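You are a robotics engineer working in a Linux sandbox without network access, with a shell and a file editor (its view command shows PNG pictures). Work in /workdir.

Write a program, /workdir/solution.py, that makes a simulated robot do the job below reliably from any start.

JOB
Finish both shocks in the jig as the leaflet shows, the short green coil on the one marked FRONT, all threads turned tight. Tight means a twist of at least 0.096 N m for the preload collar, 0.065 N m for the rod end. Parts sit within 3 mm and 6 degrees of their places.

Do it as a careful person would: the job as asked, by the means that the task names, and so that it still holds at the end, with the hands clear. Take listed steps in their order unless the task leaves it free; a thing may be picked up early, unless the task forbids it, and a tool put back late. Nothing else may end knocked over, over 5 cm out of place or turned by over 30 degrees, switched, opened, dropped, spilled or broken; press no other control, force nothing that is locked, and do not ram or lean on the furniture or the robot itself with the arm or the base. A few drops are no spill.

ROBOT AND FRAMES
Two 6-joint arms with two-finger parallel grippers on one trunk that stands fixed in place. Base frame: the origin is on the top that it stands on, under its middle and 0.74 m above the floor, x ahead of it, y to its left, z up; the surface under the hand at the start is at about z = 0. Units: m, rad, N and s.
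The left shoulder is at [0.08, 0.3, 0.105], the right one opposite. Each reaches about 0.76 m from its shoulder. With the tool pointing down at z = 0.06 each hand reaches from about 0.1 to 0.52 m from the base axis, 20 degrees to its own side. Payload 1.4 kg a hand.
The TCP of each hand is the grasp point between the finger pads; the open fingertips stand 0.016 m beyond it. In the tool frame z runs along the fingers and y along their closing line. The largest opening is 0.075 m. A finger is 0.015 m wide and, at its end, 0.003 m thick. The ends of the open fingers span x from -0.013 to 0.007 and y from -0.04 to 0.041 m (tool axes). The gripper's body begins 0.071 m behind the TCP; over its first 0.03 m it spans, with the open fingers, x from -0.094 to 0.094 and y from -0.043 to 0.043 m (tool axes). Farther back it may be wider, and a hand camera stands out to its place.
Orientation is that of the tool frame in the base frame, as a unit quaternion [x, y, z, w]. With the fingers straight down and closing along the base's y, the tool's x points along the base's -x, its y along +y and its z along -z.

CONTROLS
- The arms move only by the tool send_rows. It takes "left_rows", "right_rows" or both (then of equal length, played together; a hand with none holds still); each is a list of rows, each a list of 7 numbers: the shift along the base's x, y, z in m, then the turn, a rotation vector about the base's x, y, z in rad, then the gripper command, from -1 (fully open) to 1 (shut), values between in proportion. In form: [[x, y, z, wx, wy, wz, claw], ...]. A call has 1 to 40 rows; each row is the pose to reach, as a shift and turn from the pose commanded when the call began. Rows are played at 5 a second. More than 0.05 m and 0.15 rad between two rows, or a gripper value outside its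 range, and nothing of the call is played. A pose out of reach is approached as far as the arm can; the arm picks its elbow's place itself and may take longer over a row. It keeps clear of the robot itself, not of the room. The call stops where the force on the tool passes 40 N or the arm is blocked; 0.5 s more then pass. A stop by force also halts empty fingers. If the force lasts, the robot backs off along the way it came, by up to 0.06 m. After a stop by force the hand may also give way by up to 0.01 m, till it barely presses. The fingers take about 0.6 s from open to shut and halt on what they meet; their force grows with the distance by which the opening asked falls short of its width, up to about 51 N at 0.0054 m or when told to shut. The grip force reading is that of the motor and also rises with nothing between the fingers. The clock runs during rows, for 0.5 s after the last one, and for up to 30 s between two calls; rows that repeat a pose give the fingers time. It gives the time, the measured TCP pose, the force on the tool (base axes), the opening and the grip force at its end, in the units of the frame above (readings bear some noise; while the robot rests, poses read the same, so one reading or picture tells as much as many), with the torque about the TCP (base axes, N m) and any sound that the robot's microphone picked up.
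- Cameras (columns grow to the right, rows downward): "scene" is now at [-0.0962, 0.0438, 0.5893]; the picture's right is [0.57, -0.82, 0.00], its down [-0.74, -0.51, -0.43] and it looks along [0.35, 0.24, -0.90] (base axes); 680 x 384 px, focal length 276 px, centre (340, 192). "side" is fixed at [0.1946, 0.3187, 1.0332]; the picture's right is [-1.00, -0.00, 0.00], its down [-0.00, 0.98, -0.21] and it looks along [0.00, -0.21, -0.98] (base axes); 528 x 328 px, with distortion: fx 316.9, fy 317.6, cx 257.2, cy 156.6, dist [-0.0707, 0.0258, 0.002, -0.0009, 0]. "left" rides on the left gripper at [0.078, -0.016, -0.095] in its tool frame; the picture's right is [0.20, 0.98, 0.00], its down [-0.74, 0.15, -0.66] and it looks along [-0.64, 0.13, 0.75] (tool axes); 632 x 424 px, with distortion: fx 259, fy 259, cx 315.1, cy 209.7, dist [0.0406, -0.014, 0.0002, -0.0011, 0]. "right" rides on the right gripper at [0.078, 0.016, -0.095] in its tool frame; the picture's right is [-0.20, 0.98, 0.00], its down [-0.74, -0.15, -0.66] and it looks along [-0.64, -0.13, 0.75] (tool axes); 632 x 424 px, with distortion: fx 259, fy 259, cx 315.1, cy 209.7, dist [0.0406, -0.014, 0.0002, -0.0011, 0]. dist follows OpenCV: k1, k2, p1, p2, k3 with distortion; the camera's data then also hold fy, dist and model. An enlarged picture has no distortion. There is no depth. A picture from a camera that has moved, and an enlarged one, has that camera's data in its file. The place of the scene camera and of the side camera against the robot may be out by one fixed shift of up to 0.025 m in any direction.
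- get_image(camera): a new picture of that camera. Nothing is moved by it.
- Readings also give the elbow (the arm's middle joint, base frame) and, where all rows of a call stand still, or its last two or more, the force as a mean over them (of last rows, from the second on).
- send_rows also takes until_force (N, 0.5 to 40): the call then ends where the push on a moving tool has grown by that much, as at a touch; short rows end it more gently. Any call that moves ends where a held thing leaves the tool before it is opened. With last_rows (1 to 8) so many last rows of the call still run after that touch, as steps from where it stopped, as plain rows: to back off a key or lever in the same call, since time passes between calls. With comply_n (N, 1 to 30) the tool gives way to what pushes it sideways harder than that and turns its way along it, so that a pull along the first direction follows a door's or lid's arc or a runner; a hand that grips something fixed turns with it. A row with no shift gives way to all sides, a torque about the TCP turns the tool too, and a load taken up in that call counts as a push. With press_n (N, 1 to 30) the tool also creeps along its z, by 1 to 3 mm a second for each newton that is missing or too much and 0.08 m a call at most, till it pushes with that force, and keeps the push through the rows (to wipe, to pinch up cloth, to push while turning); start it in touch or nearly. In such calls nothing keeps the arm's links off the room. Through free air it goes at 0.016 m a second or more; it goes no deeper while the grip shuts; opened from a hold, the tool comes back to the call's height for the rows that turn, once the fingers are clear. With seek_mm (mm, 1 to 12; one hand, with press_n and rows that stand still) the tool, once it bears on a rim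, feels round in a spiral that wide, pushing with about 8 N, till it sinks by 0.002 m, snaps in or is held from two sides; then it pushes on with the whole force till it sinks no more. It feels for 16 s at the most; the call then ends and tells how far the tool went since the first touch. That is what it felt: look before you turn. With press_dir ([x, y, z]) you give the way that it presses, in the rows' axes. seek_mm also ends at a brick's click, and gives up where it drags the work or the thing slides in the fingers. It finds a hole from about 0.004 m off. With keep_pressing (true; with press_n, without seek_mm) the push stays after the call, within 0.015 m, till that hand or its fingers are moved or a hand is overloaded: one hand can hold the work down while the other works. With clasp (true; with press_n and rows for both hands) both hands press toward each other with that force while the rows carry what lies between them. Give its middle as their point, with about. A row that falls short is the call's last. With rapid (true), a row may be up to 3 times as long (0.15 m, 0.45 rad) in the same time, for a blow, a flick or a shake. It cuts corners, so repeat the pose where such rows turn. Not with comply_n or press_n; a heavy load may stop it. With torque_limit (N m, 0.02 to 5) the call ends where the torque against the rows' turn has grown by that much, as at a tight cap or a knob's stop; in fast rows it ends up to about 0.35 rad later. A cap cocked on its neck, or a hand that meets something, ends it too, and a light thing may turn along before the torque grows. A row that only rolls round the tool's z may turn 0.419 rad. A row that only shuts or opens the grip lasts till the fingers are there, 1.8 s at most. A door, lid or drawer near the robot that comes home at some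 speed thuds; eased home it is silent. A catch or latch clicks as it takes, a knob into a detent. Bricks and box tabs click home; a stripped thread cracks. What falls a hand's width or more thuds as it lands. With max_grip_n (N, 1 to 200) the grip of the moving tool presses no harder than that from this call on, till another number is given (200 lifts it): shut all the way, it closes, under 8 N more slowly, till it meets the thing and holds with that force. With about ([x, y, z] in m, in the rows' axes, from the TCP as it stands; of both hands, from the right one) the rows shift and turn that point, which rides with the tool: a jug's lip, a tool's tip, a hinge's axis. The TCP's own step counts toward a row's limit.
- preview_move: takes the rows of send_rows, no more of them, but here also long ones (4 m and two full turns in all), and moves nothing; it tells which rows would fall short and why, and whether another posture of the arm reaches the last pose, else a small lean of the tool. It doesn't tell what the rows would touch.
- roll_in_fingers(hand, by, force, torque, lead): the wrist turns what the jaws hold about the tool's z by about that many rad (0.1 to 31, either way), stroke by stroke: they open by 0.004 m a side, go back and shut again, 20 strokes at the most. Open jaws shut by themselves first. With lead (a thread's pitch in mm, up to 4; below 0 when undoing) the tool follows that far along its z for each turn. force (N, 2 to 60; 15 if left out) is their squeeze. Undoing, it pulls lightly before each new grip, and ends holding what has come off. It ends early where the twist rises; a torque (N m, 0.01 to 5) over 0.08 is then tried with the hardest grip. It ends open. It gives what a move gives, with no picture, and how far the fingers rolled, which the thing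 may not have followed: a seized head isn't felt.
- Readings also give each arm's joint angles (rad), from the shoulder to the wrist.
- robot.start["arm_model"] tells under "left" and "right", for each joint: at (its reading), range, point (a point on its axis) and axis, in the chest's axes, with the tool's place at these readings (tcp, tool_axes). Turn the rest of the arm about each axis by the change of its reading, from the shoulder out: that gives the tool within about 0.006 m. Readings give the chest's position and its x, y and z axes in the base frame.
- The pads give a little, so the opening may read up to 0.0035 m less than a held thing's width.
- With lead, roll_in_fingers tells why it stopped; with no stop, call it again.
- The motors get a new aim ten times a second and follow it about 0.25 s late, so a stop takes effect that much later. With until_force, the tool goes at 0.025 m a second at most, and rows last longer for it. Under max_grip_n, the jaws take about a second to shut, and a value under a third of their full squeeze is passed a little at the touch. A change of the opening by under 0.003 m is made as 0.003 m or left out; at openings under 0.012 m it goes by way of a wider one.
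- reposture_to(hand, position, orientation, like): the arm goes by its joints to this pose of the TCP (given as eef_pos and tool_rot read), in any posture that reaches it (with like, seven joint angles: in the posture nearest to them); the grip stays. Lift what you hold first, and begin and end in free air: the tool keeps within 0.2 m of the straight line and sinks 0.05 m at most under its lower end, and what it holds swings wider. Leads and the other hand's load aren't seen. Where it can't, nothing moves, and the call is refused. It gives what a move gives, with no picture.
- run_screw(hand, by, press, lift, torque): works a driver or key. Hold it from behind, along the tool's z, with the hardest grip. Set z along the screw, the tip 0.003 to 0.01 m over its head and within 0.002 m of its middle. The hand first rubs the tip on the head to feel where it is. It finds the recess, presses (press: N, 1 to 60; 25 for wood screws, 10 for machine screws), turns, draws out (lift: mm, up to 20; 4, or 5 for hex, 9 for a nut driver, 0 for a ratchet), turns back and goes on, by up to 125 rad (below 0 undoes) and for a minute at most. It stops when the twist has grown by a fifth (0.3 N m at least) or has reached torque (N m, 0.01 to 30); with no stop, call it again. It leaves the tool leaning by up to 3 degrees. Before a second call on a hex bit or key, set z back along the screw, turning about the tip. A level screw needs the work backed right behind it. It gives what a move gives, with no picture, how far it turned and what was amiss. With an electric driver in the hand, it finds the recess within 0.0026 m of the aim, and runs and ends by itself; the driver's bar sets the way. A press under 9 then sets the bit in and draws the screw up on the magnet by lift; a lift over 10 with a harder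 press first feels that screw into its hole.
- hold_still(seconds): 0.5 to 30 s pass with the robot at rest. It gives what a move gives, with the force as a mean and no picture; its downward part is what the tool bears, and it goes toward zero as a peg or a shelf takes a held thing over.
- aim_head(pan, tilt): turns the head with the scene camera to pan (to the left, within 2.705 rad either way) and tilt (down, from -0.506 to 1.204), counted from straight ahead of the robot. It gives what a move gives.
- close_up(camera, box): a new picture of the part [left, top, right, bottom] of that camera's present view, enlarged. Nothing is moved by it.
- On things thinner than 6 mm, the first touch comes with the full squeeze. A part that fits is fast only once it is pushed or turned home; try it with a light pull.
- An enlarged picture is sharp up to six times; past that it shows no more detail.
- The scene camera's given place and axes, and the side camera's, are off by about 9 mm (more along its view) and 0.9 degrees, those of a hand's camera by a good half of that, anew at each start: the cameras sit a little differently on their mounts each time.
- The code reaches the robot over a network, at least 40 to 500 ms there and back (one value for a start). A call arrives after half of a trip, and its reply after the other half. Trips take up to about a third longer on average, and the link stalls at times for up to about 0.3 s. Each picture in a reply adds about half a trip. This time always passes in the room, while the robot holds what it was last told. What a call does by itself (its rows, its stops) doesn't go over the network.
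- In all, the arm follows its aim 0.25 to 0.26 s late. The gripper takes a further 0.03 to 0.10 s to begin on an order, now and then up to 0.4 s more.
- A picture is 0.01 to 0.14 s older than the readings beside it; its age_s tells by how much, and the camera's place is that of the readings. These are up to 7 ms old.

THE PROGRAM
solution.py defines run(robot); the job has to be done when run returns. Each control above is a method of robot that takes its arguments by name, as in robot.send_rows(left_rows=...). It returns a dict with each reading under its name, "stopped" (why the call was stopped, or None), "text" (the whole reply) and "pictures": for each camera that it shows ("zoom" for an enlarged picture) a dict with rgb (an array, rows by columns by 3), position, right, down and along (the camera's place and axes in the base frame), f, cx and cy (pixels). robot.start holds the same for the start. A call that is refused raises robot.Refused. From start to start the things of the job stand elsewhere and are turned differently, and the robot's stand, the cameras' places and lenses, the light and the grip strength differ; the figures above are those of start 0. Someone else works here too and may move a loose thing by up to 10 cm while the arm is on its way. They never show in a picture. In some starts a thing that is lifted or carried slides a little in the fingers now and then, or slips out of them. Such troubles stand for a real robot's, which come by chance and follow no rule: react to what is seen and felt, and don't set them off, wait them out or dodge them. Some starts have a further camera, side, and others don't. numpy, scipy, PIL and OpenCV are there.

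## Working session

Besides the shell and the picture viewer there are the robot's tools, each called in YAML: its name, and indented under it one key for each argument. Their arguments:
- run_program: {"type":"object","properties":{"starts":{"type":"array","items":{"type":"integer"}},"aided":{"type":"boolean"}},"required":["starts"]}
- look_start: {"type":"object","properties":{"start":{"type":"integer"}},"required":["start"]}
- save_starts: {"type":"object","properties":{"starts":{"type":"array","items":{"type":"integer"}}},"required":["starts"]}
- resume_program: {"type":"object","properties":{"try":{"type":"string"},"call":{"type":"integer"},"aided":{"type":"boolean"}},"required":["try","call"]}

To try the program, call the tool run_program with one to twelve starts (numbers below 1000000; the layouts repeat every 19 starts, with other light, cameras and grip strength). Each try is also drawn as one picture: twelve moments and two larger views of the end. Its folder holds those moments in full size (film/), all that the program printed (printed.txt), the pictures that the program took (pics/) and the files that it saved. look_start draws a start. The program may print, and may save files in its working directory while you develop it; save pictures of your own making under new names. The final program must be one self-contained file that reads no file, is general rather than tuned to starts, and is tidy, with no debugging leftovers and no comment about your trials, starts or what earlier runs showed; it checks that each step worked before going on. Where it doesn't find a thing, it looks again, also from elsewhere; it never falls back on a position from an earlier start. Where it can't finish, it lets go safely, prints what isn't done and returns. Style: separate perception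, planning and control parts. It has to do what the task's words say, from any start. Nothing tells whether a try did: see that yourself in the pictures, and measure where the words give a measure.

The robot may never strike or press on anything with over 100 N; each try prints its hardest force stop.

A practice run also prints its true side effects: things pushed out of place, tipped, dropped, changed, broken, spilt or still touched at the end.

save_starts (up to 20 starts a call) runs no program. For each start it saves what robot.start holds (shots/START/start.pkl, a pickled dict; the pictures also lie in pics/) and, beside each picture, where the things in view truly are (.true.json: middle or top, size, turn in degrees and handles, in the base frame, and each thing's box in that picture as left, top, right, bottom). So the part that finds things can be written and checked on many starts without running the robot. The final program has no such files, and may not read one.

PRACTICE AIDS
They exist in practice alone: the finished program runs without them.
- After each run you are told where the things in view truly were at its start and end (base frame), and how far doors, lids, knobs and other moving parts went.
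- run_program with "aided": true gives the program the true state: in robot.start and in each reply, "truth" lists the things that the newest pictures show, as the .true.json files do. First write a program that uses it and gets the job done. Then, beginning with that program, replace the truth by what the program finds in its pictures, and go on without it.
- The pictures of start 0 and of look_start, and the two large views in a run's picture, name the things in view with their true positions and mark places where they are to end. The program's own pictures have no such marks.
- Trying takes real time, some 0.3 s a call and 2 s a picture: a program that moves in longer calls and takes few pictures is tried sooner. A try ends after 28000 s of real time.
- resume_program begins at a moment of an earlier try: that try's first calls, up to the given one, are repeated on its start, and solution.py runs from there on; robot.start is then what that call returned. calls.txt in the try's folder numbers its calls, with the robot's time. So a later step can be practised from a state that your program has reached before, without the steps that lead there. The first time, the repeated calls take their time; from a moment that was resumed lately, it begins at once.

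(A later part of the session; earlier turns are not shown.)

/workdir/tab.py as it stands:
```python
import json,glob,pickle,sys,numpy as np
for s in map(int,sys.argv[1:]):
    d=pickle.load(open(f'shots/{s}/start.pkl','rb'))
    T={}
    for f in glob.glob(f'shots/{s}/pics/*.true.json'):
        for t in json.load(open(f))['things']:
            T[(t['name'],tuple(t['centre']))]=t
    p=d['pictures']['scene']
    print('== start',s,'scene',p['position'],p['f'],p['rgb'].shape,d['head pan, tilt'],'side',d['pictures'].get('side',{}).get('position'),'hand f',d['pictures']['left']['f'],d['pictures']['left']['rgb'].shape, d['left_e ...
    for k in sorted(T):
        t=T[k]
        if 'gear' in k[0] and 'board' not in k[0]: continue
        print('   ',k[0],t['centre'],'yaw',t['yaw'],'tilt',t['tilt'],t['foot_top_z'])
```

```bash
cd /workdir; sed -i "s/d\['head pan, tilt'\]/d.get('head pan, tilt')/" tab.py; python3 tab.py $(seq 1 18) | grep -v -e "gear board" -e mug | sed 's/tilt 0 //'
```

```text
== start 1 scene [-0.2588 -0.4797  0.6275] 511.7 (384, 680, 3) None side [0.0444 0.1393 0.967 ] hand f 259.0 (424, 632, 3) [0.3969, 0.2957, 0.1081] [0.3968, -0.2962, 0.1206]
    leaflet [0.529, -0.5, 0.133] yaw -90.0 [0.0, 0.265]
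    leaflet [0.536, 0.049, 0.133] yaw -94.0 [0.0, 0.265]
    long orange coil [0.23, 0.157, 0.05] yaw -105.0 [0.008, 0.092]
    peg board [0.187, 0.14, 0.01] yaw -105.0 [0.0, 0.019]
    peg board [0.34, -0.168, 0.01] yaw -88.0 [0.0, 0.019]
    preload collar [0.203, 0.018, 0.005] yaw -18.0 [0.0, 0.009]
    preload collar [0.359, 0.075, 0.005] yaw 161.0 [0.0, 0.009]
    rod end [0.254, -0.021, 0.006] yaw 89.0 tilt 98 [-0.002, 0.013]
    rod end [0.364, 0.125, 0.006] yaw -104.0 tilt 98 [-0.002, 0.013]
    short green coil [0.377, -0.14, 0.042] yaw -88.0 [0.008, 0.076]
    spring cup [0.195, -0.195, 0.006] yaw 68.0 [0.0, 0.012]
    spring cup [0.301, -0.079, 0.013] yaw -127.0 tilt 16 [0.004, 0.023]
== start 2 scene [-0.2827 -1.0816  1.1333] 527.5 (384, 680, 3) None side [-0.2337  0.0997  1.2987] hand f 259.0 (424, 632, 3) [0.3844, 0.222, 0.1403] [0.3868, -0.2214, 0.1248]
    leaflet [0.484, -0.449, 0.133] yaw -91.0 [0.0, 0.265]
    leaflet [0.497, 0.076, 0.133] yaw -84.0 [0.0, 0.265]
    long orange coil [0.26, 0.386, 0.042] yaw -141.0 [0.0, 0.084]
    peg board [0.22, -0.122, 0.01] yaw -85.0 [0.0, 0.019]
    peg board [0.235, 0.238, 0.01] yaw -90.0 [0.0, 0.019]
    preload collar [0.172, -0.008, 0.005] yaw 87.0 [0.0, 0.009]
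    preload collar [0.33, -0.179, 0.005] yaw 10.0 [0.0, 0.009]
    rod end [0.334, -0.09, 0.006] yaw 63.0 tilt 98 [-0.002, 0.013]
    rod end [0.352, -0.17, 0.006] yaw 3.0 tilt 98 [-0.002, 0.013]
    short green coil [0.252, -0.039, 0.026] yaw 162.0 tilt 66 [-0.005, 0.057]
    spring cup [0.052, 0.067, 0.006] yaw 66.0 [0.0, 0.012]
    spring cup [0.253, 0.159, 0.009] yaw -144.0 tilt 24 [-0.004, 0.023]
== start 3 scene [-0.102  -0.3623  0.8104] 527.5 (384, 680, 3) None side [-0.0063  0.2542  0.9282] hand f 259.0 (424, 632, 3) [0.3976, 0.2956, 0.1184] [0.3878, -0.2206, 0.1218]
    leaflet [0.479, -0.5, 0.133] yaw -90.0 [0.0, 0.265]
    leaflet [0.514, 0.028, 0.133] yaw -86.0 [0.0, 0.265]
    long orange coil [0.346, 0.117, 0.013] yaw 149.0 tilt 90 [-0.001, 0.027]
    peg board [0.235, -0.168, 0.01] yaw -90.0 [0.0, 0.019]
    peg board [0.235, 0.188, 0.01] yaw -90.0 [0.0, 0.019]
    preload collar [0.167, -0.064, 0.005] yaw -82.0 [0.0, 0.009]
    preload collar [0.319, -0.058, 0.005] yaw 124.0 [0.0, 0.009]
    rod end [0.134, 0.116, 0.006] yaw 46.0 tilt 98 [-0.002, 0.013]
    rod end [0.187, 0.015, 0.006] yaw -177.0 tilt 98 [-0.002, 0.013]
    short green coil [0.381, -0.086, 0.013] yaw -162.0 tilt 90 [0.0, 0.026]
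    spring cup [0.108, -0.102, 0.006] yaw -45.0 [0.0, 0.012]
    spring cup [0.355, 0.053, 0.006] yaw 141.0 [0.0, 0.012]
== start 4 scene [-0.3404 -0.4224  0.6138] 527.5 (384, 680, 3) None side [ 0.1783 -0.1104  1.0282] hand f 259.0 (424, 632, 3) [0.3975, 0.2959, 0.1172] [0.3973, -0.2966, 0.1204]
    leaflet [0.529, -0.4, 0.133] yaw -90.0 [0.0, 0.265]
    leaflet [0.533, 0.145, 0.133] yaw -94.0 [0.0, 0.265]
    long orange coil [0.332, 0.389, 0.013] yaw -14.0 tilt 90 [-0.003, 0.029]
    peg board [0.269, 0.294, 0.01] yaw -104.0 [0.0, 0.019]
    preload collar [0.214, 0.109, 0.005] yaw 24.0 [0.0, 0.009]
    preload collar [0.393, -0.149, 0.005] yaw -112.0 [0.0, 0.009]
    rod end [0.26, 0.051, 0.006] yaw 6.0 tilt 98 [-0.002, 0.013]
    rod end [0.374, -0.008, 0.006] yaw -106.0 tilt 98 [-0.002, 0.013]
    scrap tray [0.332, -0.57, 0.012] yaw -90.0 [0.0, 0.024]
    short green coil [0.294, -0.04, 0.013] yaw -56.0 tilt 90 [-0.003, 0.029]
    spring cup [0.165, 0.162, 0.006] yaw -77.0 [0.0, 0.012]
    spring cup [0.225, 0.038, 0.006] yaw -104.0 [0.0, 0.012]
== start 5 scene [-0.1146  0.3513  0.8557] 527.5 (384, 680, 3) None side [0.2165 0.2693 1.3393] hand f 259.0 (424, 632, 3) [0.3981, 0.2958, 0.1154] [0.3976, -0.2966, 0.1204]
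    leaflet [0.514, -0.112, 0.133] yaw -80.0 [0.0, 0.265]
    leaflet [0.529, -0.6, 0.133] yaw -90.0 [0.0, 0.265]
    long orange coil [0.21, 0.186, 0.042] yaw -85.0 [0.0, 0.084]
    peg board [0.273, -0.256, 0.01] yaw -96.0 [0.0, 0.019]
    peg board [0.285, 0.088, 0.01] yaw -90.0 [0.0, 0.019]
    preload collar [0.262, -0.063, 0.005] yaw 70.0 [0.0, 0.009]
    preload collar [0.302, -0.352, 0.005] yaw -33.0 [0.0, 0.009]
    rod end [0.196, -0.046, 0.006] yaw -13.0 tilt 98 [-0.002, 0.013]
    rod end [0.353, -0.345, 0.006] yaw 163.0 tilt 98 [-0.002, 0.013]
    short green coil [0.301, -0.211, 0.042] yaw -78.0 [0.008, 0.076]
    spring cup [0.115, -0.109, 0.006] yaw -169.0 [0.0, 0.012]
    spring cup [0.148, -0.252, 0.006] yaw 17.0 [0.0, 0.012]
== start 6 scene [-0.1502 -0.5449  0.6732] 527.5 (384, 680, 3) None side [-0.119   0.0096  0.9481] hand f 259.0 (424, 632, 3) [0.3956, 0.2958, 0.1185] [0.3969, -0.2961, 0.1214]
    leaflet [0.529, -0.5, 0.133] yaw -90.0 [0.0, 0.265]
    leaflet [0.534, -0.008, 0.133] yaw -87.0 [0.0, 0.265]
    long orange coil [0.307, 0.175, 0.05] yaw -117.0 [0.008, 0.092]
    peg board [0.198, -0.172, 0.01] yaw -79.0 [0.0, 0.019]
    peg board [0.285, 0.188, 0.01] yaw -90.0 [0.0, 0.019]
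    preload collar [0.177, 0.214, 0.005] yaw -10.0 [0.0, 0.009]
    preload collar [0.252, 0.009, 0.005] yaw 72.0 [0.0, 0.009]
    rod end [0.344, -0.01, 0.006] yaw 35.0 tilt 98 [-0.002, 0.013]
    rod end [0.366, 0.235, 0.006] yaw 89.0 tilt 98 [-0.002, 0.013]
    short green coil [0.23, -0.138, 0.042] yaw -79.0 [0.008, 0.076]
    spring cup [0.313, 0.301, 0.006] yaw -99.0 [0.0, 0.012]
    spring cup [0.349, -0.126, 0.006] yaw 154.0 [0.0, 0.012]
== start 7 scene [-0.2613 -0.4034  0.7322] 527.3 (384, 680, 3) None side [-0.2753  0.0185  1.2598] hand f 259.0 (424, 632, 3) [0.3983, 0.2959, 0.1167] [0.3966, -0.2957, 0.1207]
    leaflet [0.529, -0.5, 0.133] yaw -90.0 [0.0, 0.265]
    leaflet [0.535, 0.02, 0.133] yaw -100.0 [0.0, 0.265]
    long orange coil [0.223, 0.166, 0.05] yaw -119.0 [0.008, 0.092]
    peg board [0.177, 0.161, 0.01] yaw -119.0 [0.0, 0.019]
    peg board [0.274, -0.155, 0.01] yaw -99.0 [0.0, 0.019]
    preload collar [0.143, -0.143, 0.005] yaw 51.0 [0.0, 0.009]
    preload collar [0.355, 0.149, 0.005] yaw -34.0 [0.0, 0.009]
    rod end [0.216, -0.27, 0.006] yaw 16.0 tilt 98 [-0.002, 0.013]
    rod end [0.281, 0.277, 0.006] yaw 0.0 tilt 98 [-0.002, 0.013]
    short green coil [0.316, -0.135, 0.042] yaw -99.0 [0.008, 0.076]
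    spring cup [0.153, -0.056, 0.006] yaw 157.0 [0.0, 0.012]
    spring cup [0.237, -0.136, 0.017] yaw 179.0 tilt 19 [0.005, 0.028]
== start 8 scene [-0.3274 -0.4233  0.6365] 466.3 (384, 680, 3) None side [-0.03    0.2046  1.0128] hand f 259.0 (424, 632, 3) [0.3964, 0.2957, 0.115] [0.3975, -0.296, 0.1201]
    leaflet [0.529, -0.4, 0.133] yaw -90.0 [0.0, 0.265]
    leaflet [0.558, 0.107, 0.133] yaw -95.0 [0.0, 0.265]
    long orange coil [0.378, 0.425, 0.042] yaw 145.0 [0.0, 0.084]
    peg board [0.285, -0.068, 0.01] yaw -90.0 [0.0, 0.019]
    peg board [0.285, 0.288, 0.01] yaw -90.0 [0.0, 0.019]
    preload collar [0.183, 0.224, 0.005] yaw -173.0 [0.0, 0.009]
    preload collar [0.217, 0.143, 0.005] yaw -93.0 [0.0, 0.009]
    rod end [0.111, -0.083, 0.006] yaw 177.0 tilt 98 [-0.002, 0.013]
    rod end [0.413, 0.133, 0.006] yaw 160.0 tilt 98 [-0.002, 0.013]
    short green coil [0.409, 0.054, 0.034] yaw -83.0 [0.0, 0.068]
    spring cup [0.097, -0.153, 0.006] yaw -165.0 [0.0, 0.012]
    spring cup [0.262, 0.082, 0.006] yaw 157.0 [0.0, 0.012]
== start 9 scene [-0.3018 -0.5649  1.0657] 527.5 (384, 680, 3) None side [-0.0409  0.0383  0.9647] hand f 259.0 (424, 632, 3) [0.3939, 0.2949, 0.1157] [0.3975, -0.2959, 0.1207]
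    leaflet [0.529, -0.55, 0.133] yaw -90.0 [0.0, 0.265]
    leaflet [0.549, 0.007, 0.133] yaw -89.0 [0.0, 0.265]
    long orange coil [0.385, 0.171, 0.05] yaw 52.0 [0.008, 0.092]
    peg board [0.285, -0.218, 0.01] yaw -90.0 [0.0, 0.019]
    peg board [0.332, 0.185, 0.01] yaw -115.0 [0.0, 0.019]
    preload collar [0.222, -0.093, 0.005] yaw 98.0 [0.0, 0.009]
    preload collar [0.225, 0.012, 0.005] yaw 130.0 [0.0, 0.009]
    rod end [0.081, -0.132, 0.006] yaw -5.0 tilt 98 [-0.002, 0.013]
    rod end [0.265, -0.04, 0.006] yaw 24.0 tilt 98 [-0.002, 0.013]
    short green coil [0.344, -0.115, 0.034] yaw -143.0 [0.0, 0.068]
    spring cup [0.194, 0.102, 0.006] yaw -91.0 [0.0, 0.012]
    spring cup [0.384, -0.248, 0.006] yaw -101.0 [0.0, 0.012]
== start 10 scene [-0.15    0.3798  0.9143] 527.5 (384, 680, 3) None side [-0.2156 -0.0016  1.3573] hand f 259.0 (424, 632, 3) [0.3968, 0.2958, 0.1149] [0.3975, -0.2956, 0.1201]
    leaflet [0.529, -0.5, 0.133] yaw -90.0 [0.0, 0.265]
    leaflet [0.55, 0.029, 0.133] yaw -85.0 [0.0, 0.265]
    long orange coil [0.401, 0.13, 0.013] yaw -26.0 tilt 90 [-0.005, 0.031]
    peg board [0.285, -0.168, 0.01] yaw -90.0 [0.0, 0.019]
    peg board [0.285, 0.188, 0.01] yaw -90.0 [0.0, 0.019]
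    preload collar [0.141, -0.068, 0.005] yaw 158.0 [0.0, 0.009]
    preload collar [0.257, 0.036, 0.005] yaw 130.0 [0.0, 0.009]
    rod end [0.393, -0.121, 0.006] yaw 168.0 tilt 98 [-0.002, 0.013]
    rod end [0.46, 0.288, 0.006] yaw 169.0 tilt 98 [-0.002, 0.013]
    short green coil [0.26, -0.109, 0.02] yaw -157.0 tilt 77 [-0.003, 0.043]
    spring cup [0.383, -0.257, 0.006] yaw -136.0 [0.0, 0.012]
    spring cup [0.409, 0.076, 0.006] yaw -170.0 [0.0, 0.012]
== start 11 scene [-0.5123 -0.6951  0.8633] 527.5 (384, 680, 3) None side [-0.1489 -0.3048  1.3035] hand f 259.0 (424, 632, 3) [0.3969, 0.2961, 0.1153] [0.3975, -0.2967, 0.1205]
    leaflet [0.529, -0.5, 0.133] yaw -90.0 [0.0, 0.265]
    leaflet [0.546, 0.081, 0.133] yaw -94.0 [0.0, 0.265]
    long orange coil [0.241, 0.114, 0.05] yaw -50.0 [0.008, 0.092]
    peg board [0.208, 0.073, 0.01] yaw -106.0 [0.0, 0.019]
    peg board [0.285, -0.168, 0.01] yaw -90.0 [0.0, 0.019]
    preload collar [0.1, -0.14, 0.005] yaw 41.0 [0.0, 0.009]
    preload collar [0.393, 0.11, 0.005] yaw -67.0 [0.0, 0.009]
    rod end [0.169, -0.138, 0.006] yaw 50.0 tilt 98 [-0.002, 0.013]
    rod end [0.183, -0.039, 0.006] yaw 83.0 tilt 98 [-0.002, 0.013]
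    short green coil [0.323, -0.141, 0.042] yaw -90.0 [0.008, 0.076]
    spring cup [0.213, 0.343, 0.006] yaw -76.0 [0.0, 0.012]
    spring cup [0.388, -0.05, 0.006] yaw -89.0 [0.0, 0.012]
== start 12 scene [-0.2826 -0.379   0.7524] 527.5 (384, 680, 3) None side [0.0163 0.3142 0.9499] hand f 259.0 (424, 632, 3) [0.3967, 0.2956, 0.1197] [0.3875, -0.2216, 0.1242]
    leaflet [0.483, -0.5, 0.133] yaw -91.0 [0.0, 0.265]
    leaflet [0.493, 0.061, 0.133] yaw -97.0 [0.0, 0.265]
    long orange coil [0.323, 0.132, 0.042] yaw 177.0 [0.0, 0.084]
    peg board [0.235, -0.168, 0.01] yaw -90.0 [0.0, 0.019]
    peg board [0.235, 0.188, 0.01] yaw -90.0 [0.0, 0.019]
    preload collar [0.094, 0.125, 0.005] yaw 123.0 [0.0, 0.009]
    preload collar [0.112, -0.03, 0.005] yaw -145.0 [0.0, 0.009]
    rod end [0.117, 0.206, 0.006] yaw 7.0 tilt 98 [-0.002, 0.013]
    rod end [0.341, -0.092, 0.006] yaw -82.0 tilt 98 [-0.002, 0.013]
    short green coil [0.331, -0.037, 0.034] yaw 163.0 [0.0, 0.068]
    spring cup [0.165, -0.009, 0.006] yaw 94.0 [0.0, 0.012]
    spring cup [0.196, 0.091, 0.006] yaw 51.0 [0.0, 0.012]
== start 13 scene [-0.1023 -0.5552  0.6186] 508.3 (384, 680, 3) None side [0.0026 0.1429 0.9299] hand f 259.0 (424, 632, 3) [0.3972, 0.296, 0.1105] [0.3972, -0.2964, 0.122]
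    leaflet [0.529, -0.6, 0.133] yaw -90.0 [0.0, 0.265]
    leaflet [0.556, -0.072, 0.133] yaw -87.0 [0.0, 0.265]
    long orange coil [0.424, 0.158, 0.013] yaw 163.0 tilt 90 [-0.002, 0.028]
    peg board [0.285, -0.268, 0.01] yaw -90.0 [0.0, 0.019]
    peg board [0.295, 0.079, 0.01] yaw -100.0 [0.0, 0.019]
    preload collar [0.391, -0.204, 0.005] yaw -172.0 [0.0, 0.009]
    preload collar [0.48, 0.175, 0.005] yaw -8.0 [0.0, 0.009]
    rod end [0.141, 0.175, 0.006] yaw -30.0 tilt 98 [-0.002, 0.013]
    rod end [0.369, -0.012, 0.006] yaw -29.0 tilt 98 [-0.002, 0.013]
    short green coil [0.247, -0.088, 0.034] yaw 3.0 [0.0, 0.068]
    spring cup [0.137, -0.14, 0.006] yaw -113.0 [0.0, 0.012]
    spring cup [0.174, -0.086, 0.006] yaw 118.0 [0.0, 0.012]
== start 14 scene [-0.2633 -0.3528  0.7669] 527.5 (384, 680, 3) None side [0.3011 0.0037 1.0247] hand f 259.0 (424, 632, 3) [0.3961, 0.2964, 0.1151] [0.3973, -0.296, 0.1209]
    leaflet [0.529, -0.4, 0.133] yaw -90.0 [0.0, 0.265]
    leaflet [0.538, 0.128, 0.133] yaw -100.0 [0.0, 0.265]
    long orange coil [0.292, 0.324, 0.05] yaw -82.0 [0.008, 0.092]
    peg board [0.258, 0.292, 0.01] yaw -82.0 [0.0, 0.019]
    peg board [0.293, -0.1, 0.01] yaw -61.0 [0.0, 0.019]
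    preload collar [0.179, 0.022, 0.005] yaw 69.0 [0.0, 0.009]
    preload collar [0.259, 0.2, 0.005] yaw -1.0 [0.0, 0.009]
    rod end [0.166, 0.1, 0.006] yaw -11.0 tilt 98 [-0.002, 0.013]
    rod end [0.256, 0.137, 0.006] yaw -14.0 tilt 98 [-0.002, 0.013]
    short green coil [0.363, 0.082, 0.034] yaw -127.0 [0.0, 0.068]
    spring cup [0.161, 0.168, 0.006] yaw -80.0 [0.0, 0.012]
    spring cup [0.245, -0.121, 0.014] yaw 90.0 [0.008, 0.02]
== start 15 scene [-0.06   -0.9455  0.9918] 527.5 (384, 680, 3) None side [-0.0932  0.1306  1.0217] hand f 259.0 (424, 632, 3) [0.3976, 0.2958, 0.1211] [0.3065, -0.2987, 0.1256]
    leaflet [0.472, -0.102, 0.133] yaw -88.0 [0.0, 0.265]
    leaflet [0.529, -0.6, 0.133] yaw -90.0 [0.0, 0.265]
    long orange coil [0.351, 0.2, 0.042] yaw 129.0 [0.0, 0.084]
    peg board [0.27, 0.102, 0.01] yaw -96.0 [0.0, 0.019]
    peg board [0.286, -0.281, 0.01] yaw -87.0 [0.0, 0.019]
    preload collar [0.186, 0.236, 0.005] yaw -81.0 [0.0, 0.009]
    preload collar [0.225, -0.224, 0.009] yaw -49.0 tilt 19 [-0.002, 0.02]
    rod end [0.224, 0.109, 0.014] yaw -170.0 tilt 98 [0.006, 0.021]
    rod end [0.396, -0.359, 0.006] yaw -57.0 tilt 98 [-0.002, 0.013]
    short green coil [0.343, -0.208, 0.013] yaw -116.0 tilt 90 [-0.003, 0.029]
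    spring cup [0.153, -0.253, 0.006] yaw -130.0 [0.0, 0.012]
    spring cup [0.215, -0.102, 0.006] yaw -132.0 [0.0, 0.012]
== start 16 scene [-0.5112 -0.6451  0.7849] 527.5 (384, 680, 3) None side [-0.076   0.1225  0.9233] hand f 259.0 (424, 632, 3) [0.394, 0.2959, 0.1155] [0.3977, -0.2958, 0.1206]
    leaflet [0.487, 0.014, 0.133] yaw -96.0 [0.0, 0.265]
    leaflet [0.529, -0.5, 0.133] yaw -90.0 [0.0, 0.265]
    long orange coil [0.42, 0.266, 0.042] yaw -113.0 [0.0, 0.084]
    peg board [0.275, -0.146, 0.01] yaw -80.0 [0.0, 0.019]
    peg board [0.285, 0.188, 0.01] yaw -90.0 [0.0, 0.019]
    preload collar [0.242, -0.023, 0.005] yaw 2.0 [0.0, 0.009]
    preload collar [0.311, -0.241, 0.005] yaw -22.0 [0.0, 0.009]
    rod end [0.224, 0.289, 0.006] yaw -88.0 tilt 98 [-0.002, 0.013]
    rod end [0.289, 0.116, 0.006] yaw -18.0 tilt 98 [-0.002, 0.013]
    short green coil [0.287, -0.104, 0.042] yaw -98.0 [0.008, 0.076]
    spring cup [0.119, 0.056, 0.006] yaw -120.0 [0.0, 0.012]
    spring cup [0.134, -0.124, 0.006] yaw 73.0 [0.0, 0.012]
== start 17 scene [-0.1297  0.3746  0.8299] 498.3 (384, 680, 3) None side [-0.1554 -0.1855  1.2819] hand f 259.0 (424, 632, 3) [0.3943, 0.2959, 0.1156] [0.3971, -0.2957, 0.1208]
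    leaflet [0.526, 0.054, 0.133] yaw -90.0 [0.0, 0.265]
    leaflet [0.529, -0.5, 0.133] yaw -90.0 [0.0, 0.265]
    long orange coil [0.211, 0.24, 0.013] yaw -21.0 tilt 90 [-0.006, 0.031]
    peg board [0.155, 0.144, 0.01] yaw -110.0 [0.0, 0.019]
    peg board [0.294, -0.173, 0.01] yaw -83.0 [0.0, 0.019]
    preload collar [0.242, 0.035, 0.005] yaw -136.0 [0.0, 0.009]
    preload collar [0.359, 0.107, 0.005] yaw -95.0 [0.0, 0.009]
    rod end [0.25, -0.055, 0.006] yaw -114.0 tilt 98 [-0.002, 0.013]
    rod end [0.365, -0.013, 0.006] yaw -172.0 tilt 98 [-0.002, 0.013]
    short green coil [0.321, -0.183, 0.042] yaw 151.0 [0.008, 0.076]
    spring cup [0.171, -0.089, 0.006] yaw -58.0 [0.0, 0.012]
    spring cup [0.341, -0.072, 0.006] yaw 138.0 [0.0, 0.012]
== start 18 scene [-0.1566 -0.4805  0.7021] 470.1 (384, 680, 3) None side [-0.0473  0.0507  0.9568] hand f 259.0 (424, 632, 3) [0.3955, 0.2958, 0.1145] [0.3966, -0.2962, 0.1206]
    leaflet [0.529, -0.5, 0.133] yaw -90.0 [0.0, 0.265]
    leaflet [0.554, 0.001, 0.133] yaw -90.0 [0.0, 0.265]
    long orange coil [0.389, 0.047, 0.042] yaw -144.0 [0.0, 0.084]
    peg board [0.285, -0.168, 0.01] yaw -90.0 [0.0, 0.019]
    peg board [0.285, 0.188, 0.01] yaw -90.0 [0.0, 0.019]
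    preload collar [0.401, -0.159, 0.005] yaw 178.0 [0.0, 0.009]
    preload collar [0.463, 0.282, 0.005] yaw 43.0 [0.0, 0.009]
    rod end [0.13, -0.196, 0.006] yaw 103.0 tilt 98 [-0.002, 0.013]
    rod end [0.205, -0.042, 0.006] yaw 17.0 tilt 98 [-0.002, 0.013]
    short green coil [0.339, -0.098, 0.034] yaw -150.0 [0.0, 0.068]
    spring cup [0.261, 0.036, 0.006] yaw 136.0 [0.0, 0.012]
    spring cup [0.403, -0.079, 0.006] yaw 77.0 [0.0, 0.012]
```

```bash
cd /workdir; mkdir -p v; cat > mont.py <<'E'
import sys,cv2,numpy as np
def mont(files,out,cols=2,scale=1.0,label=True):
    ims=[cv2.imread(f) if isinstance(f,str) else f for f in files]
    ims=[cv2.resize(i,None,fx=scale,fy=scale,interpolation=cv2.INTER_CUBIC if scale>1 else cv2.INTER_AREA) for i in ims]
    h=max(i.shape[0] for i in ims);w=max(i.shape[1] for i in ims)
    rows=(len(ims)+cols-1)//cols
    M=np.zeros((rows*h,cols*w,3),np.uint8)
    for k,i in enumerate(ims):
        i=i.copy()
        if label and isinstance(files[k],str): cv2.putText(i,'/'.join(files[k].split('/')[-3:]).replace('/pics',''),(3,14),0,0.45,(0,255,255),1)
        M[k//cols*h:k//cols*h+i.shape[0],k%cols*w:k%cols*w+i.shape[1]]=i
    cv2.imwrite(out,M)
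if __name__=='__main__':
    mont(sys.argv[4:],sys.argv[1],int(sys.argv[2]),float(sys.argv[3]))
E
python3 mont.py v/a.jpg 3 1 shots/{2,3,4,5,6,7,8,9,10}/pics/000_scene.png
cat > solution.py <<'E'
import numpy as np
def run(robot):
    s=robot.start
    print(s.keys())
    print(s.get('truth'))
    for box in ([270,50,460,160],[270,130,460,240],[275,210,385,290],[180,200,300,310],[330,230,430,370]):
        r=robot.close_up(camera='scene',box=box)
        print(r['text'])
        print({k:(v if k!='rgb' else v.shape) for k,v in r['pictures']['zoom'].items()})
    try:
        r=robot.aim_head(pan=0.0,tilt=0.9)
        print(r['text'])
    except Exception as e: print('ERR',repr(e))
    rows=[[-0.02*i,0,0.02*i,0,0,0,-1] for i in range(1,8)]
    r=robot.send_rows(right_rows=[[-0.02*i,-0.03*i,0.02*i,0,0,0,-1] for i in range(1,8)])
    print(r['text'],r.keys(),r['pictures'].keys())
    for box in ([270,50,400,160],[360,50,490,160],[270,130,400,240],[360,140,490,250]):
        r=robot.close_up(camera='scene',box=box)
E
```

```text
(no output)
```

View /workdir/v/a.jpg

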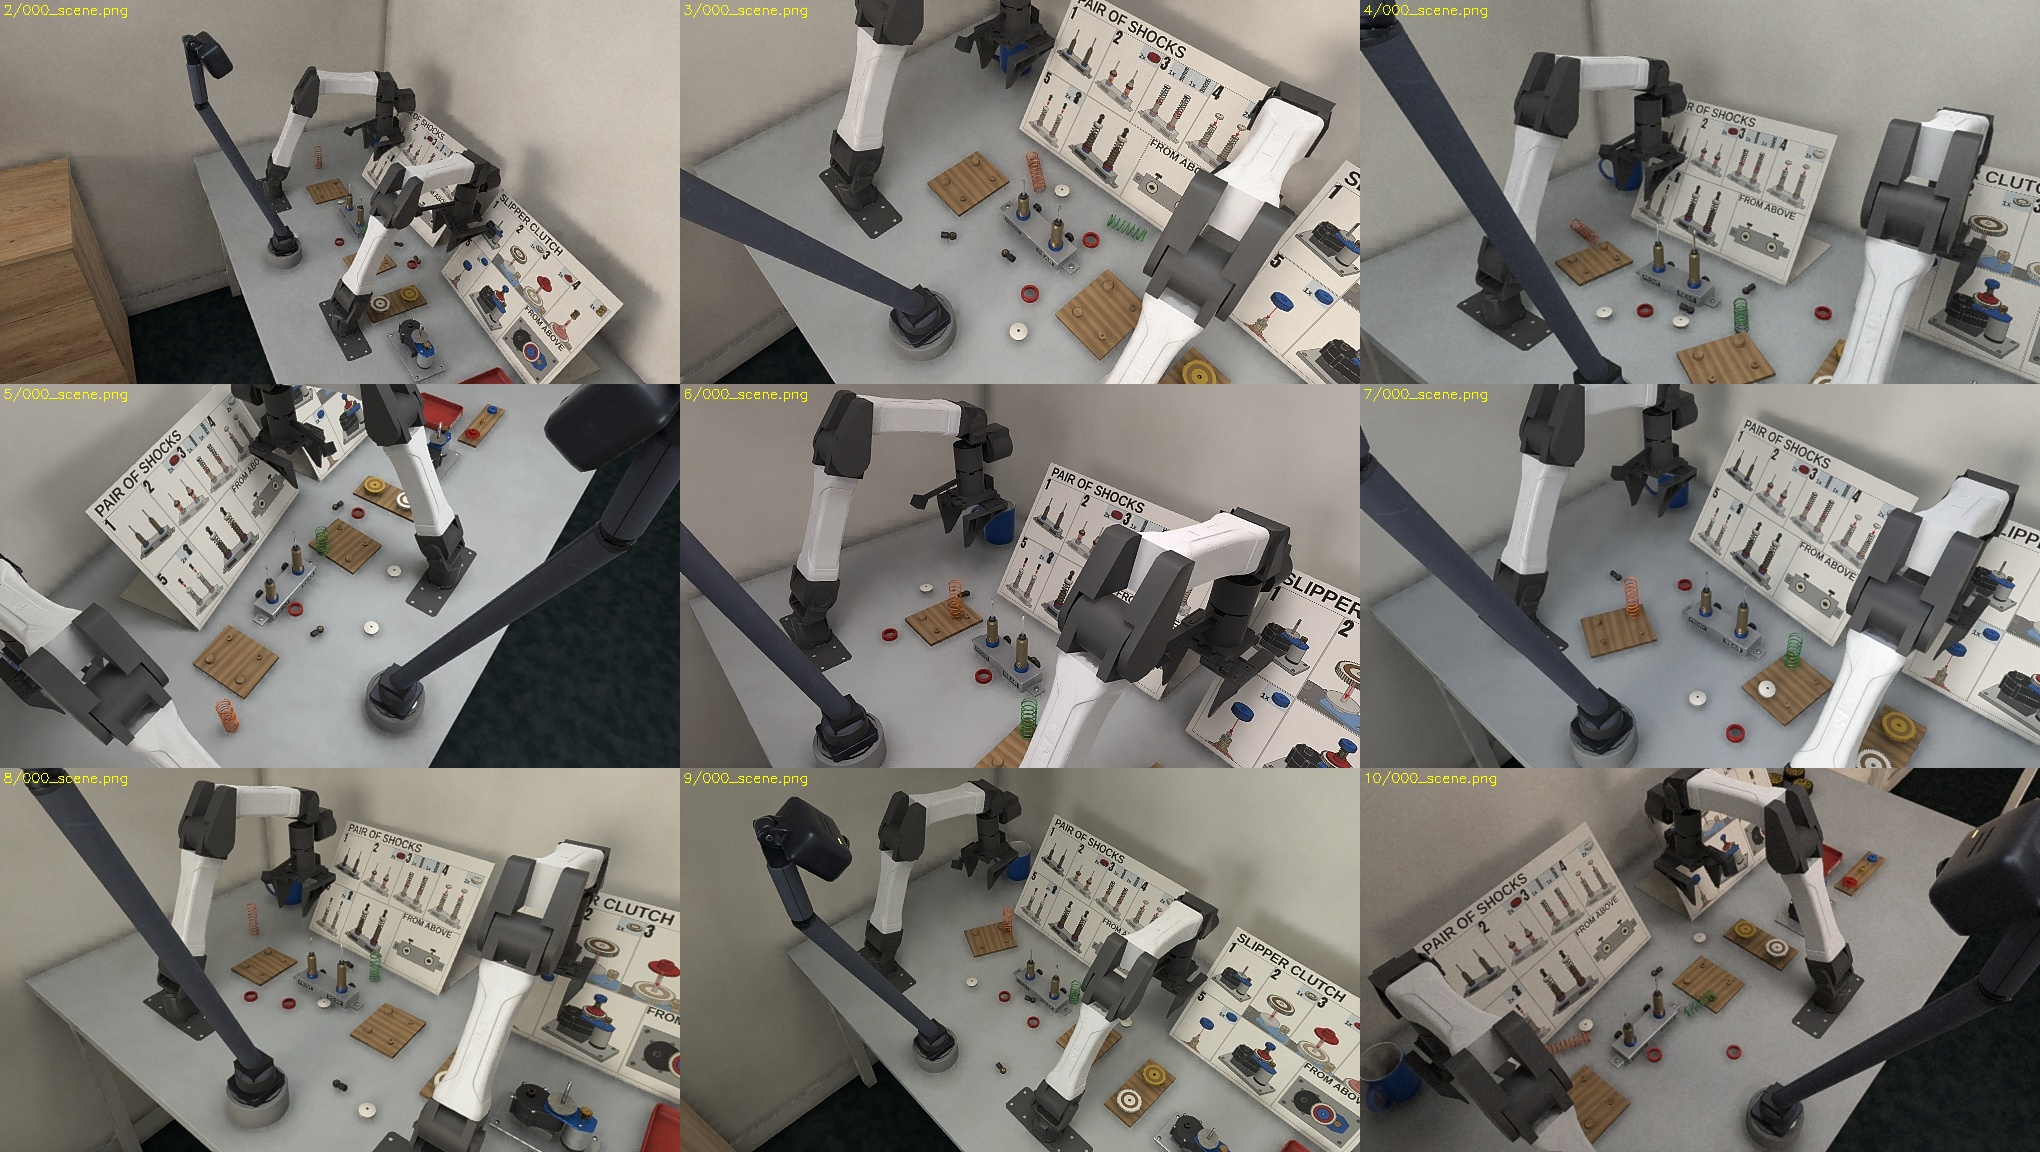

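run_program:
  starts: [1]
  aided: true

```text
start 1: the program ran to its end; ended at 4 s after 11 calls; force stops 0; side effects: none; picture: runs/003_start1/film.png
truly, at the start (base frame, m): short green coil middle [0.377, -0.14, 0.042], turned -88.0 degrees; spring cup middle [0.195, -0.195, 0.006], turned 68.0 degrees; long orange coil middle [0.23, 0.157, 0.05], turned -105.0 degrees; spring cup middle [0.301, -0.079, 0.013], turned -127.0 degrees; preload collar middle [0.359, 0.075, 0.005], turned 161.0 degrees; rod end middle [0.254, -0.021, 0.006], turned 89.0 degrees; preload collar middle [0.203, 0.018, 0.005], turned -18.0 degrees; rod end middle [0.364, 0.125, 0.006], turned -104.0 degrees; stripped gear middle [0.309, -0.335, 0.02], turned -90.0 degrees; gear board middle [0.265, -0.335, 0.011], turned -90.0 degrees; peg board middle [0.34, -0.168, 0.01], turned -88.0 degrees; new gear middle [0.221, -0.335, 0.02], turned -90.0 degrees; mug middle [0.57, 0.4, 0.048], turned 130.0 degrees; leaflet middle [0.529, -0.5, 0.133], turned -90.0 degrees; leaflet middle [0.536, 0.049, 0.133], turned -94.0 degrees; peg board middle [0.187, 0.14, 0.01], turned -105.0 degrees
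truly, at the end (base frame, m): short green coil middle [0.377, -0.14, 0.042], turned -88.0 degrees; spring cup middle [0.195, -0.195, 0.006], turned 68.0 degrees; long orange coil middle [0.23, 0.157, 0.05], turned -105.0 degrees; spring cup middle [0.301, -0.079, 0.013], turned -127.0 degrees; preload collar middle [0.359, 0.075, 0.005], turned 161.0 degrees; rod end middle [0.254, -0.021, 0.006], turned 89.0 degrees; preload collar middle [0.203, 0.018, 0.005], turned -18.0 degrees; rod end middle [0.364, 0.125, 0.006], turned -104.0 degrees; stripped gear middle [0.309, -0.335, 0.02], turned -90.0 degrees; gear board middle [0.265, -0.335, 0.011], turned -90.0 degrees; new gear middle [0.221, -0.335, 0.02], turned -90.0 degrees; mug middle [0.57, 0.4, 0.048], turned 130.0 degrees; leaflet middle [0.529, -0.5, 0.133], turned -90.0 degrees; peg board middle [0.34, -0.168, 0.01], turned -88.0 degrees; leaflet middle [0.536, 0.049, 0.133], turned -94.0 degrees; peg board middle [0.187, 0.14, 0.01], turned -105.0 degrees
rray([ 0.6612,  0.5176, -0.543 ]), 'f': 1786.4, 'cx': 252.7, 'cy': 216.4, 'age_s': 0.074, 'rgb': (384, 680, 3)}
4.80 times; it has an f, cx and cy of its own
{'position': array([-0.2588, -0.4797,  0.6275]), 'right': array([ 0.6164, -0.7874,  0.    ]), 'down': array([-0.4276, -0.3347, -0.8397]), 'along': array([ 0.6612,  0.5176, -0.543 ]), 'f': 2456.3, 'cx': 388.0, 'cy': -86.4, 'age_s': 0.059, 'rgb': (384, 680, 3)}
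3.49 times; it has an f, cx and cy of its own
{'position': array([-0.2588, -0.4797,  0.6275]), 'right': array([ 0.6164, -0.7874,  0.    ]), 'down': array([-0.4276, -0.3347, -0.8397]), 'along': array([ 0.6612,  0.5176, -0.543 ]), 'f': 1786.4, 'cx': 689.1, 'cy': -27.9, 'age_s': 0.099, 'rgb': (384, 680, 3)}
2.74 times; it has an f, cx and cy of its own
{'position': array([-0.2588, -0.4797,  0.6275]), 'right': array([ 0.6164, -0.7874,  0.    ]), 'down': array([-0.4276, -0.3347, -0.8397]), 'along': array([ 0.6612,  0.5176, -0.543 ]), 'f': 1403.6, 'cx': 230.3, 'cy': -104.2, 'age_s': 0.074, 'rgb': (384, 680, 3)}
ERR Refused('no such method')
time_s: 2.6
left_eef_pos: [0.397, 0.2953, 0.108]
left_tool_rot: [0.001, 1.0, -0.003, -0.008]
left_ft_force: [0.6, 0.0, 0.3]
left_moment: [0.01, -0.03, -0.01]
left_finger_gap: 0.075
left_finger_force: 0.1
left_joint angles: [0.009, 0.44, 0.0, 1.356, 1.36, 1.566, 0.009]
left_elbow: [0.1919, 0.2992, 0.344]
right_eef_pos: [0.3585, -0.3558, 0.1581]
right_tool_rot: [-0.002, 1.0, 0.004, -0.015]
right_ft_force: [1.2, -0.5, 0.4]
right_moment: [0.03, -0.03, -0.05]
right_finger_gap: 0.075
right_finger_force: 0.1
right_joint angles: [-0.162, 0.332, 0.0, 1.312, 1.529, 1.567, -0.168]
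right_elbow: [0.1639, -0.3171, 0.3549]
right hand out of reach, approached as far as the arm can: row 3 (row 3: joint 4 at its end (1 is at the shoulder); short by 0.042 m and 0.0 rad)
right joints allow a turn about the tool's z of: [2.269, -1.92]
chest position: [0.0001, -0.0001, 0.105]
chest axes: [[1.0, 0.0, 0.0], [0.0, 1.0, 0.0], [0.0, 0.0, 1.0]] dict_keys(['stopped', 'text', 'time_s', 'left_eef_pos', 'left_tool_rot', 'left_ft_force', 'left_moment', 'left_finger_gap', 'left_finger_force', 'left_joint angles', 'left_elbow', 'right_eef_pos', 'right_tool_rot', 'right_ft_force', 'right_moment', 'right_finger_gap', 'right_finger_force', 'right_joint angles', 'right_elbow', 'right hand out of reach, approached as far as the arm can', "right joints allow a turn about the tool's z of", 'chest position', 'chest axes', 'truth', 'pictures']) dict_keys([])
```

```bash
cd /workdir; ls -R runs/003_start1; head -c 3000 runs/003_start1/printed.txt; cat runs/003_start1/calls.txt; python3 mont.py v/a.jpg 2 1.3 $(ls runs/003_start1/pics/*zoom*.png)
```

```text
runs/003_start1:
calls.txt
film
film.png
pics
printed.txt
solution.py

runs/003_start1/film:
00_0s.png
01_0s.png
02_0s.png
03_0s.png
04_0s.png
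05_0s.png
06_4s.png
07_4s.png
08_4s.png
09_4s.png
10_4s.png
11_4s.png

runs/003_start1/pics:
000_left.json
000_left.png
000_right.json
000_right.png
000_scene.json
000_scene.png
000_side.json
000_side.png
001_zoom.json
001_zoom.png
002_zoom.json
002_zoom.png
003_zoom.json
003_zoom.png
004_zoom.json
004_zoom.png
005_zoom.json
005_zoom.png
007_zoom.json
007_zoom.png
008_zoom.json
008_zoom.png
009_zoom.json
009_zoom.png
010_zoom.json
010_zoom.png
dict_keys(['stopped', 'text', 'time_s', 'left_eef_pos', 'left_tool_rot', 'left_ft_force', 'left_moment', 'left_finger_gap', 'left_finger_force', 'left_joint angles', 'left_elbow', 'right_eef_pos', 'right_tool_rot', 'right_ft_force', 'right_moment', 'right_finger_gap', 'right_finger_force', 'right_joint angles', 'right_elbow', 'chest position', 'chest axes', 'truth', 'pictures', 'arm_model'])
[{'name': 'short green coil', 'centre': [0.377, -0.14, 0.042], 'size': [0.026, 0.026, 0.068], 'yaw': -88.0, 'tilt': 0, 'foot_top_z': [0.008, 0.076]}, {'name': 'spring cup', 'centre': [0.195, -0.195, 0.006], 'size': [0.028, 0.028, 0.012], 'yaw': 68.0, 'tilt': 0, 'foot_top_z': [0.0, 0.012]}, {'name': 'long orange coil', 'centre': [0.23, 0.157, 0.05], 'size': [0.026, 0.026, 0.084], 'yaw': -105.0, 'tilt': 0, 'foot_top_z': [0.008, 0.092]}, {'name': 'spring cup', 'centre': [0.301, -0.079, 0.013], 'size': [0.028, 0.028, 0.012], 'yaw': -127.0, 'tilt': 16, 'foot_top_z': [0.004, 0.023]}, {'name': 'preload collar', 'centre': [0.359, 0.075, 0.005], 'size': [0.03, 0.03, 0.009], 'yaw': 161.0, 'tilt': 0, 'foot_top_z': [0.0, 0.009]}, {'name': 'rod end', 'centre': [0.254, -0.021, 0.006], 'size': [0.014, 0.012, 0.028], 'yaw': 89.0, 'tilt': 98, 'foot_top_z': [-0.002, 0.013]}, {'name': 'preload collar', 'centre': [0.203, 0.018, 0.005], 'size': [0.03, 0.03, 0.009],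 'yaw': -18.0, 'tilt': 0, 'foot_top_z': [0.0, 0.009]}, {'name': 'rod end', 'centre': [0.364, 0.125, 0.006], 'size': [0.014, 0.012, 0.028], 'yaw': -104.0, 'tilt': 98, 'foot_top_z': [-0.002, 0.013]}, {'name': 'stripped gear', 'centre': [0.309, -0.335, 0.02], 'size': [0.051, 0.051, 0.008], 'yaw': -90.0, 'tilt': 0, 'foot_top_z': [0.016, 0.024]}, {'name': 'gear board', 'centre': [0.265, -0.335, 0.011], 'size': [0.072, 0.164, 0.022], 'yaw': -90.0, 'tilt': 0, 'foot_top_z': [0.0, 0.022]}, {'name': 'peg board', 'centre': [0.34, -0.168, 0.01], 'size': [0.1, 0.124, 0.019], 'yaw': -88.0, 'tilt': 0, 'foot_top_z': [0.0, 0.019]}, {'name': 'new gear', 'centre': [0.221, -0.335, 0.02], 'size': [0.051, 0.051, 0.008], 'yaw': -90.0, 'tilt': 0, 'foot_top_z': [0.016, 0.024]}, {'name': 'mug', 'centre': [0.57, 0.4, 0.048], 'size': [0.116, 0.078, 0.095], 'yaw': 130.0, 'tilt': 0, 'foot_top_z': [0.0, 0.095], 'handles': [[0.536, 0.441, 0.056]]}, {'name': 'leaflet', 'centre': [0.529, -0.5, 0.133], 'size': [0.42, 0.193, 0.265], 'yaw': -90.0, 'tilt': 0, 'foot_top_z': [0.0, 0.265]}, {'name': 'leaflet', 'centre': [0.536, 0.049, 0.133], 'size': [0.42, 0.193, 0.265], 'yaw': -94.0, 'tilt': 0, 'foot_top_z': [0.0, 0.265]}, {'name': 'peg board', 'centre': [0.187, 0.14, 0.01], 'size': [0.1, 0.124, 0.019], 'yaw': -105.0, 'tilt': 0, 'foot_top_z': [0.0, 0.019]}]
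3.49 times; it has an f, cx and cy of its own
{'position': array([-0.2588, -0.4797,  0.6275]), 'right': array([ 0.6164, -0.7874,  0.    ]), 'down': array([-0.4276, -0.3347, -0.8397]), 'along': array([ 0.6612,  0.5176, -0.543 ]), 'f': 1786.4, 'cx': 252.7, 'cy': 495.7, 'age_s': 0.09, 'rgb': (384, 680, 3)}
31 0.1 s close_up
2 0.4 s close_up
3 0.6 s close_up
4 0.9 s close_up
5 1.1 s close_up
6 2.6 s send_rows
7 2.8 s close_up
8 3.0 s close_up
9 3.2 s close_up
10 3.5 s close_up
```

View /workdir/v/a.jpg

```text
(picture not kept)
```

```bash
cd /workdir; cat > kin.py <<'E'
import numpy as np
from scipy.spatial.transform import Rotation as Rot
def rotv(v):
    v=np.asarray(v,float);a=np.sqrt(v@v)
    if a<1e-12: return np.eye(3)
    k=v/a;K=np.array([[0,-k[2],k[1]],[k[2],0,-k[0]],[-k[1],k[0],0]])
    return np.eye(3)+np.sin(a)*K+(1-np.cos(a))*K@K
def logr(R): return Rot.from_matrix(R).as_rotvec()
IDX=[0,1,3,4,5,6]
class Kin:
    def __init__(s,m,chest):
        s.at=np.array(m['at'])[IDX];s.rng=np.array(m['range'])[IDX]
        s.pt=np.array(m['point'])[IDX]+chest;ax=np.array(m['axis'])[IDX];s.ax=ax/np.linalg.norm(ax,axis=1)[:,None]
        s.tcp=np.array(m['tcp'])+chest;s.R0=Rot.from_matrix(np.array(m['tool_axes']).T).as_matrix()
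    def fk(s,q,full=False):
        R=np.eye(3);t=np.zeros(3);P=[];A=[]
        for i in range(6):
            P.append(R@s.pt[i]+t);A.append(R@s.ax[i])
            Ri=rotv(s.ax[i]*(q[i]-s.at[i]));t=t+R@(s.pt[i]-Ri@s.pt[i]);R=R@Ri
        p=R@s.tcp+t
        if full: return p,R@s.R0,np.array(P),np.array(A)
        return p,R@s.R0
    def ik(s,p,R,q0=None,clip=False):
        q=(s.at if q0 is None else q0).copy()
        for it in range(60):
            pp,RR,P,A=s.fk(q,True)
            e=np.r_[p-pp,0.2*logr(R@RR.T)]
            if e@e<1e-12:break
            J=np.r_[np.cross(A,pp-P).T,0.2*A.T]
            d=np.linalg.solve(J.T@J+1e-5*np.eye(6),J.T@e)
            q+=d*min(1,0.4/np.abs(d).max())
            if clip:q=np.clip(q,s.rng[:,0],s.rng[:,1])
        return q,np.sqrt(e@e)
    def margin(s,q): return min((q-s.rng[:,0]).min(),(s.rng[:,1]-q).min())
DOWN=np.diag([-1.,1,-1])
def ori(yaw,pitch=0,roll=0):
    "yaw: heading of tool -x; pitch>0: fingers point forward along heading"
    return rotv([0,0,yaw])@rotv([0,-pitch,0])@DOWN@rotv([0,0,roll])
E
cat > t1.py <<'E'
from kin import *
import pickle
np.set_printoptions(precision=3,suppress=True,linewidth=150)
d=pickle.load(open('shots/1/start.pkl','rb'))
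K=Kin(d['arm_model']['left'],np.array(d['chest position']))
p,R,P,A=K.fk(K.at,True)
print((P-p)@R, A@R)
for r in (0.15,0.2,0.25,0.3,0.35,0.4,0.45,0.5,0.55):
  out=[]
  for yaw in (0,1.0,1.57,2.0):
    zs=[]
    q=None
    for z in np.arange(0,0.3,0.005):
        q,e=K.ik(np.array([0.06+r,0.3,z]),ori(yaw))
        if e<1e-4 and K.margin(q)>0: zs.append(z)
    out.append((round(min(zs),3),round(max(zs),3)) if zs else None)
  print(r,[tuple(map(float,o)) if o else None for o in out])
E
python3 t1.py; python3 - <<'E'
import cv2,pickle,numpy as np
from mont import mont
ims=[]
for s in range(19):
    d=pickle.load(open(f'/workdir/shots/{s}/start.pkl','rb'));p=d['pictures']['side']
    X,Y=np.meshgrid(np.linspace(0.6,-0.05,260),np.linspace(0.55,-0.55,440),indexing='ij')
    P=np.stack([X,Y,0*X],-1)-p['position']
    x=P@p['right']/(P@p['along']);y=P@p['down']/(P@p['along']);r2=x*x+y*y;k=p.get('dist',[0,0]);g=1+k[0]*r2+k[1]*r2*r2
    im=cv2.remap(p['rgb'][...,::-1].copy(),(x*g*p['f']+p['cx']).astype('f'),(y*g*p['f']+p['cy']).astype('f'),cv2.INTER_CUBIC)
    cv2.putText(im,str(s),(5,250),0,0.7,(0,255,255),2)
    ims.append(im)
mont(ims,'/workdir/v/a.jpg',4)
E
```

```text
[[ 0.336  0.004  0.049]
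 [ 0.317  0.004  0.008]
 [ 0.208  0.002 -0.233]
 [-0.044 -0.    -0.24 ]
 [-0.084 -0.    -0.166]
 [-0.044 -0.    -0.131]] [[-0.015  0.006  1.   ]
 [-0.008  1.    -0.006]
 [-0.008  1.    -0.006]
 [-0.008  1.    -0.006]
 [-1.    -0.008  0.   ]
 [ 0.     0.    -1.   ]]
0.15 [(0.0, 0.165), (0.0, 0.16), (0.0, 0.155), (0.0, 0.145)]
0.2 [(0.0, 0.175), (0.0, 0.175), (0.0, 0.17), (0.0, 0.165)]
0.25 [(0.0, 0.175), (0.0, 0.18), (0.0, 0.175), (0.0, 0.175)]
0.3 [(0.0, 0.165), (0.0, 0.17), (0.0, 0.175), (0.0, 0.175)]
0.35 [(0.0, 0.145), (0.0, 0.155), (0.0, 0.165), (0.0, 0.17)]
0.4 [(0.0, 0.11), (0.0, 0.125), (0.0, 0.14), (0.0, 0.15)]
0.45 [(0.0, 0.05), (0.0, 0.075), (0.0, 0.1), (0.0, 0.12)]
0.5 [None, None, (0.0, 0.035), (0.0, 0.065)]
0.55 [None, None, None, None]
```

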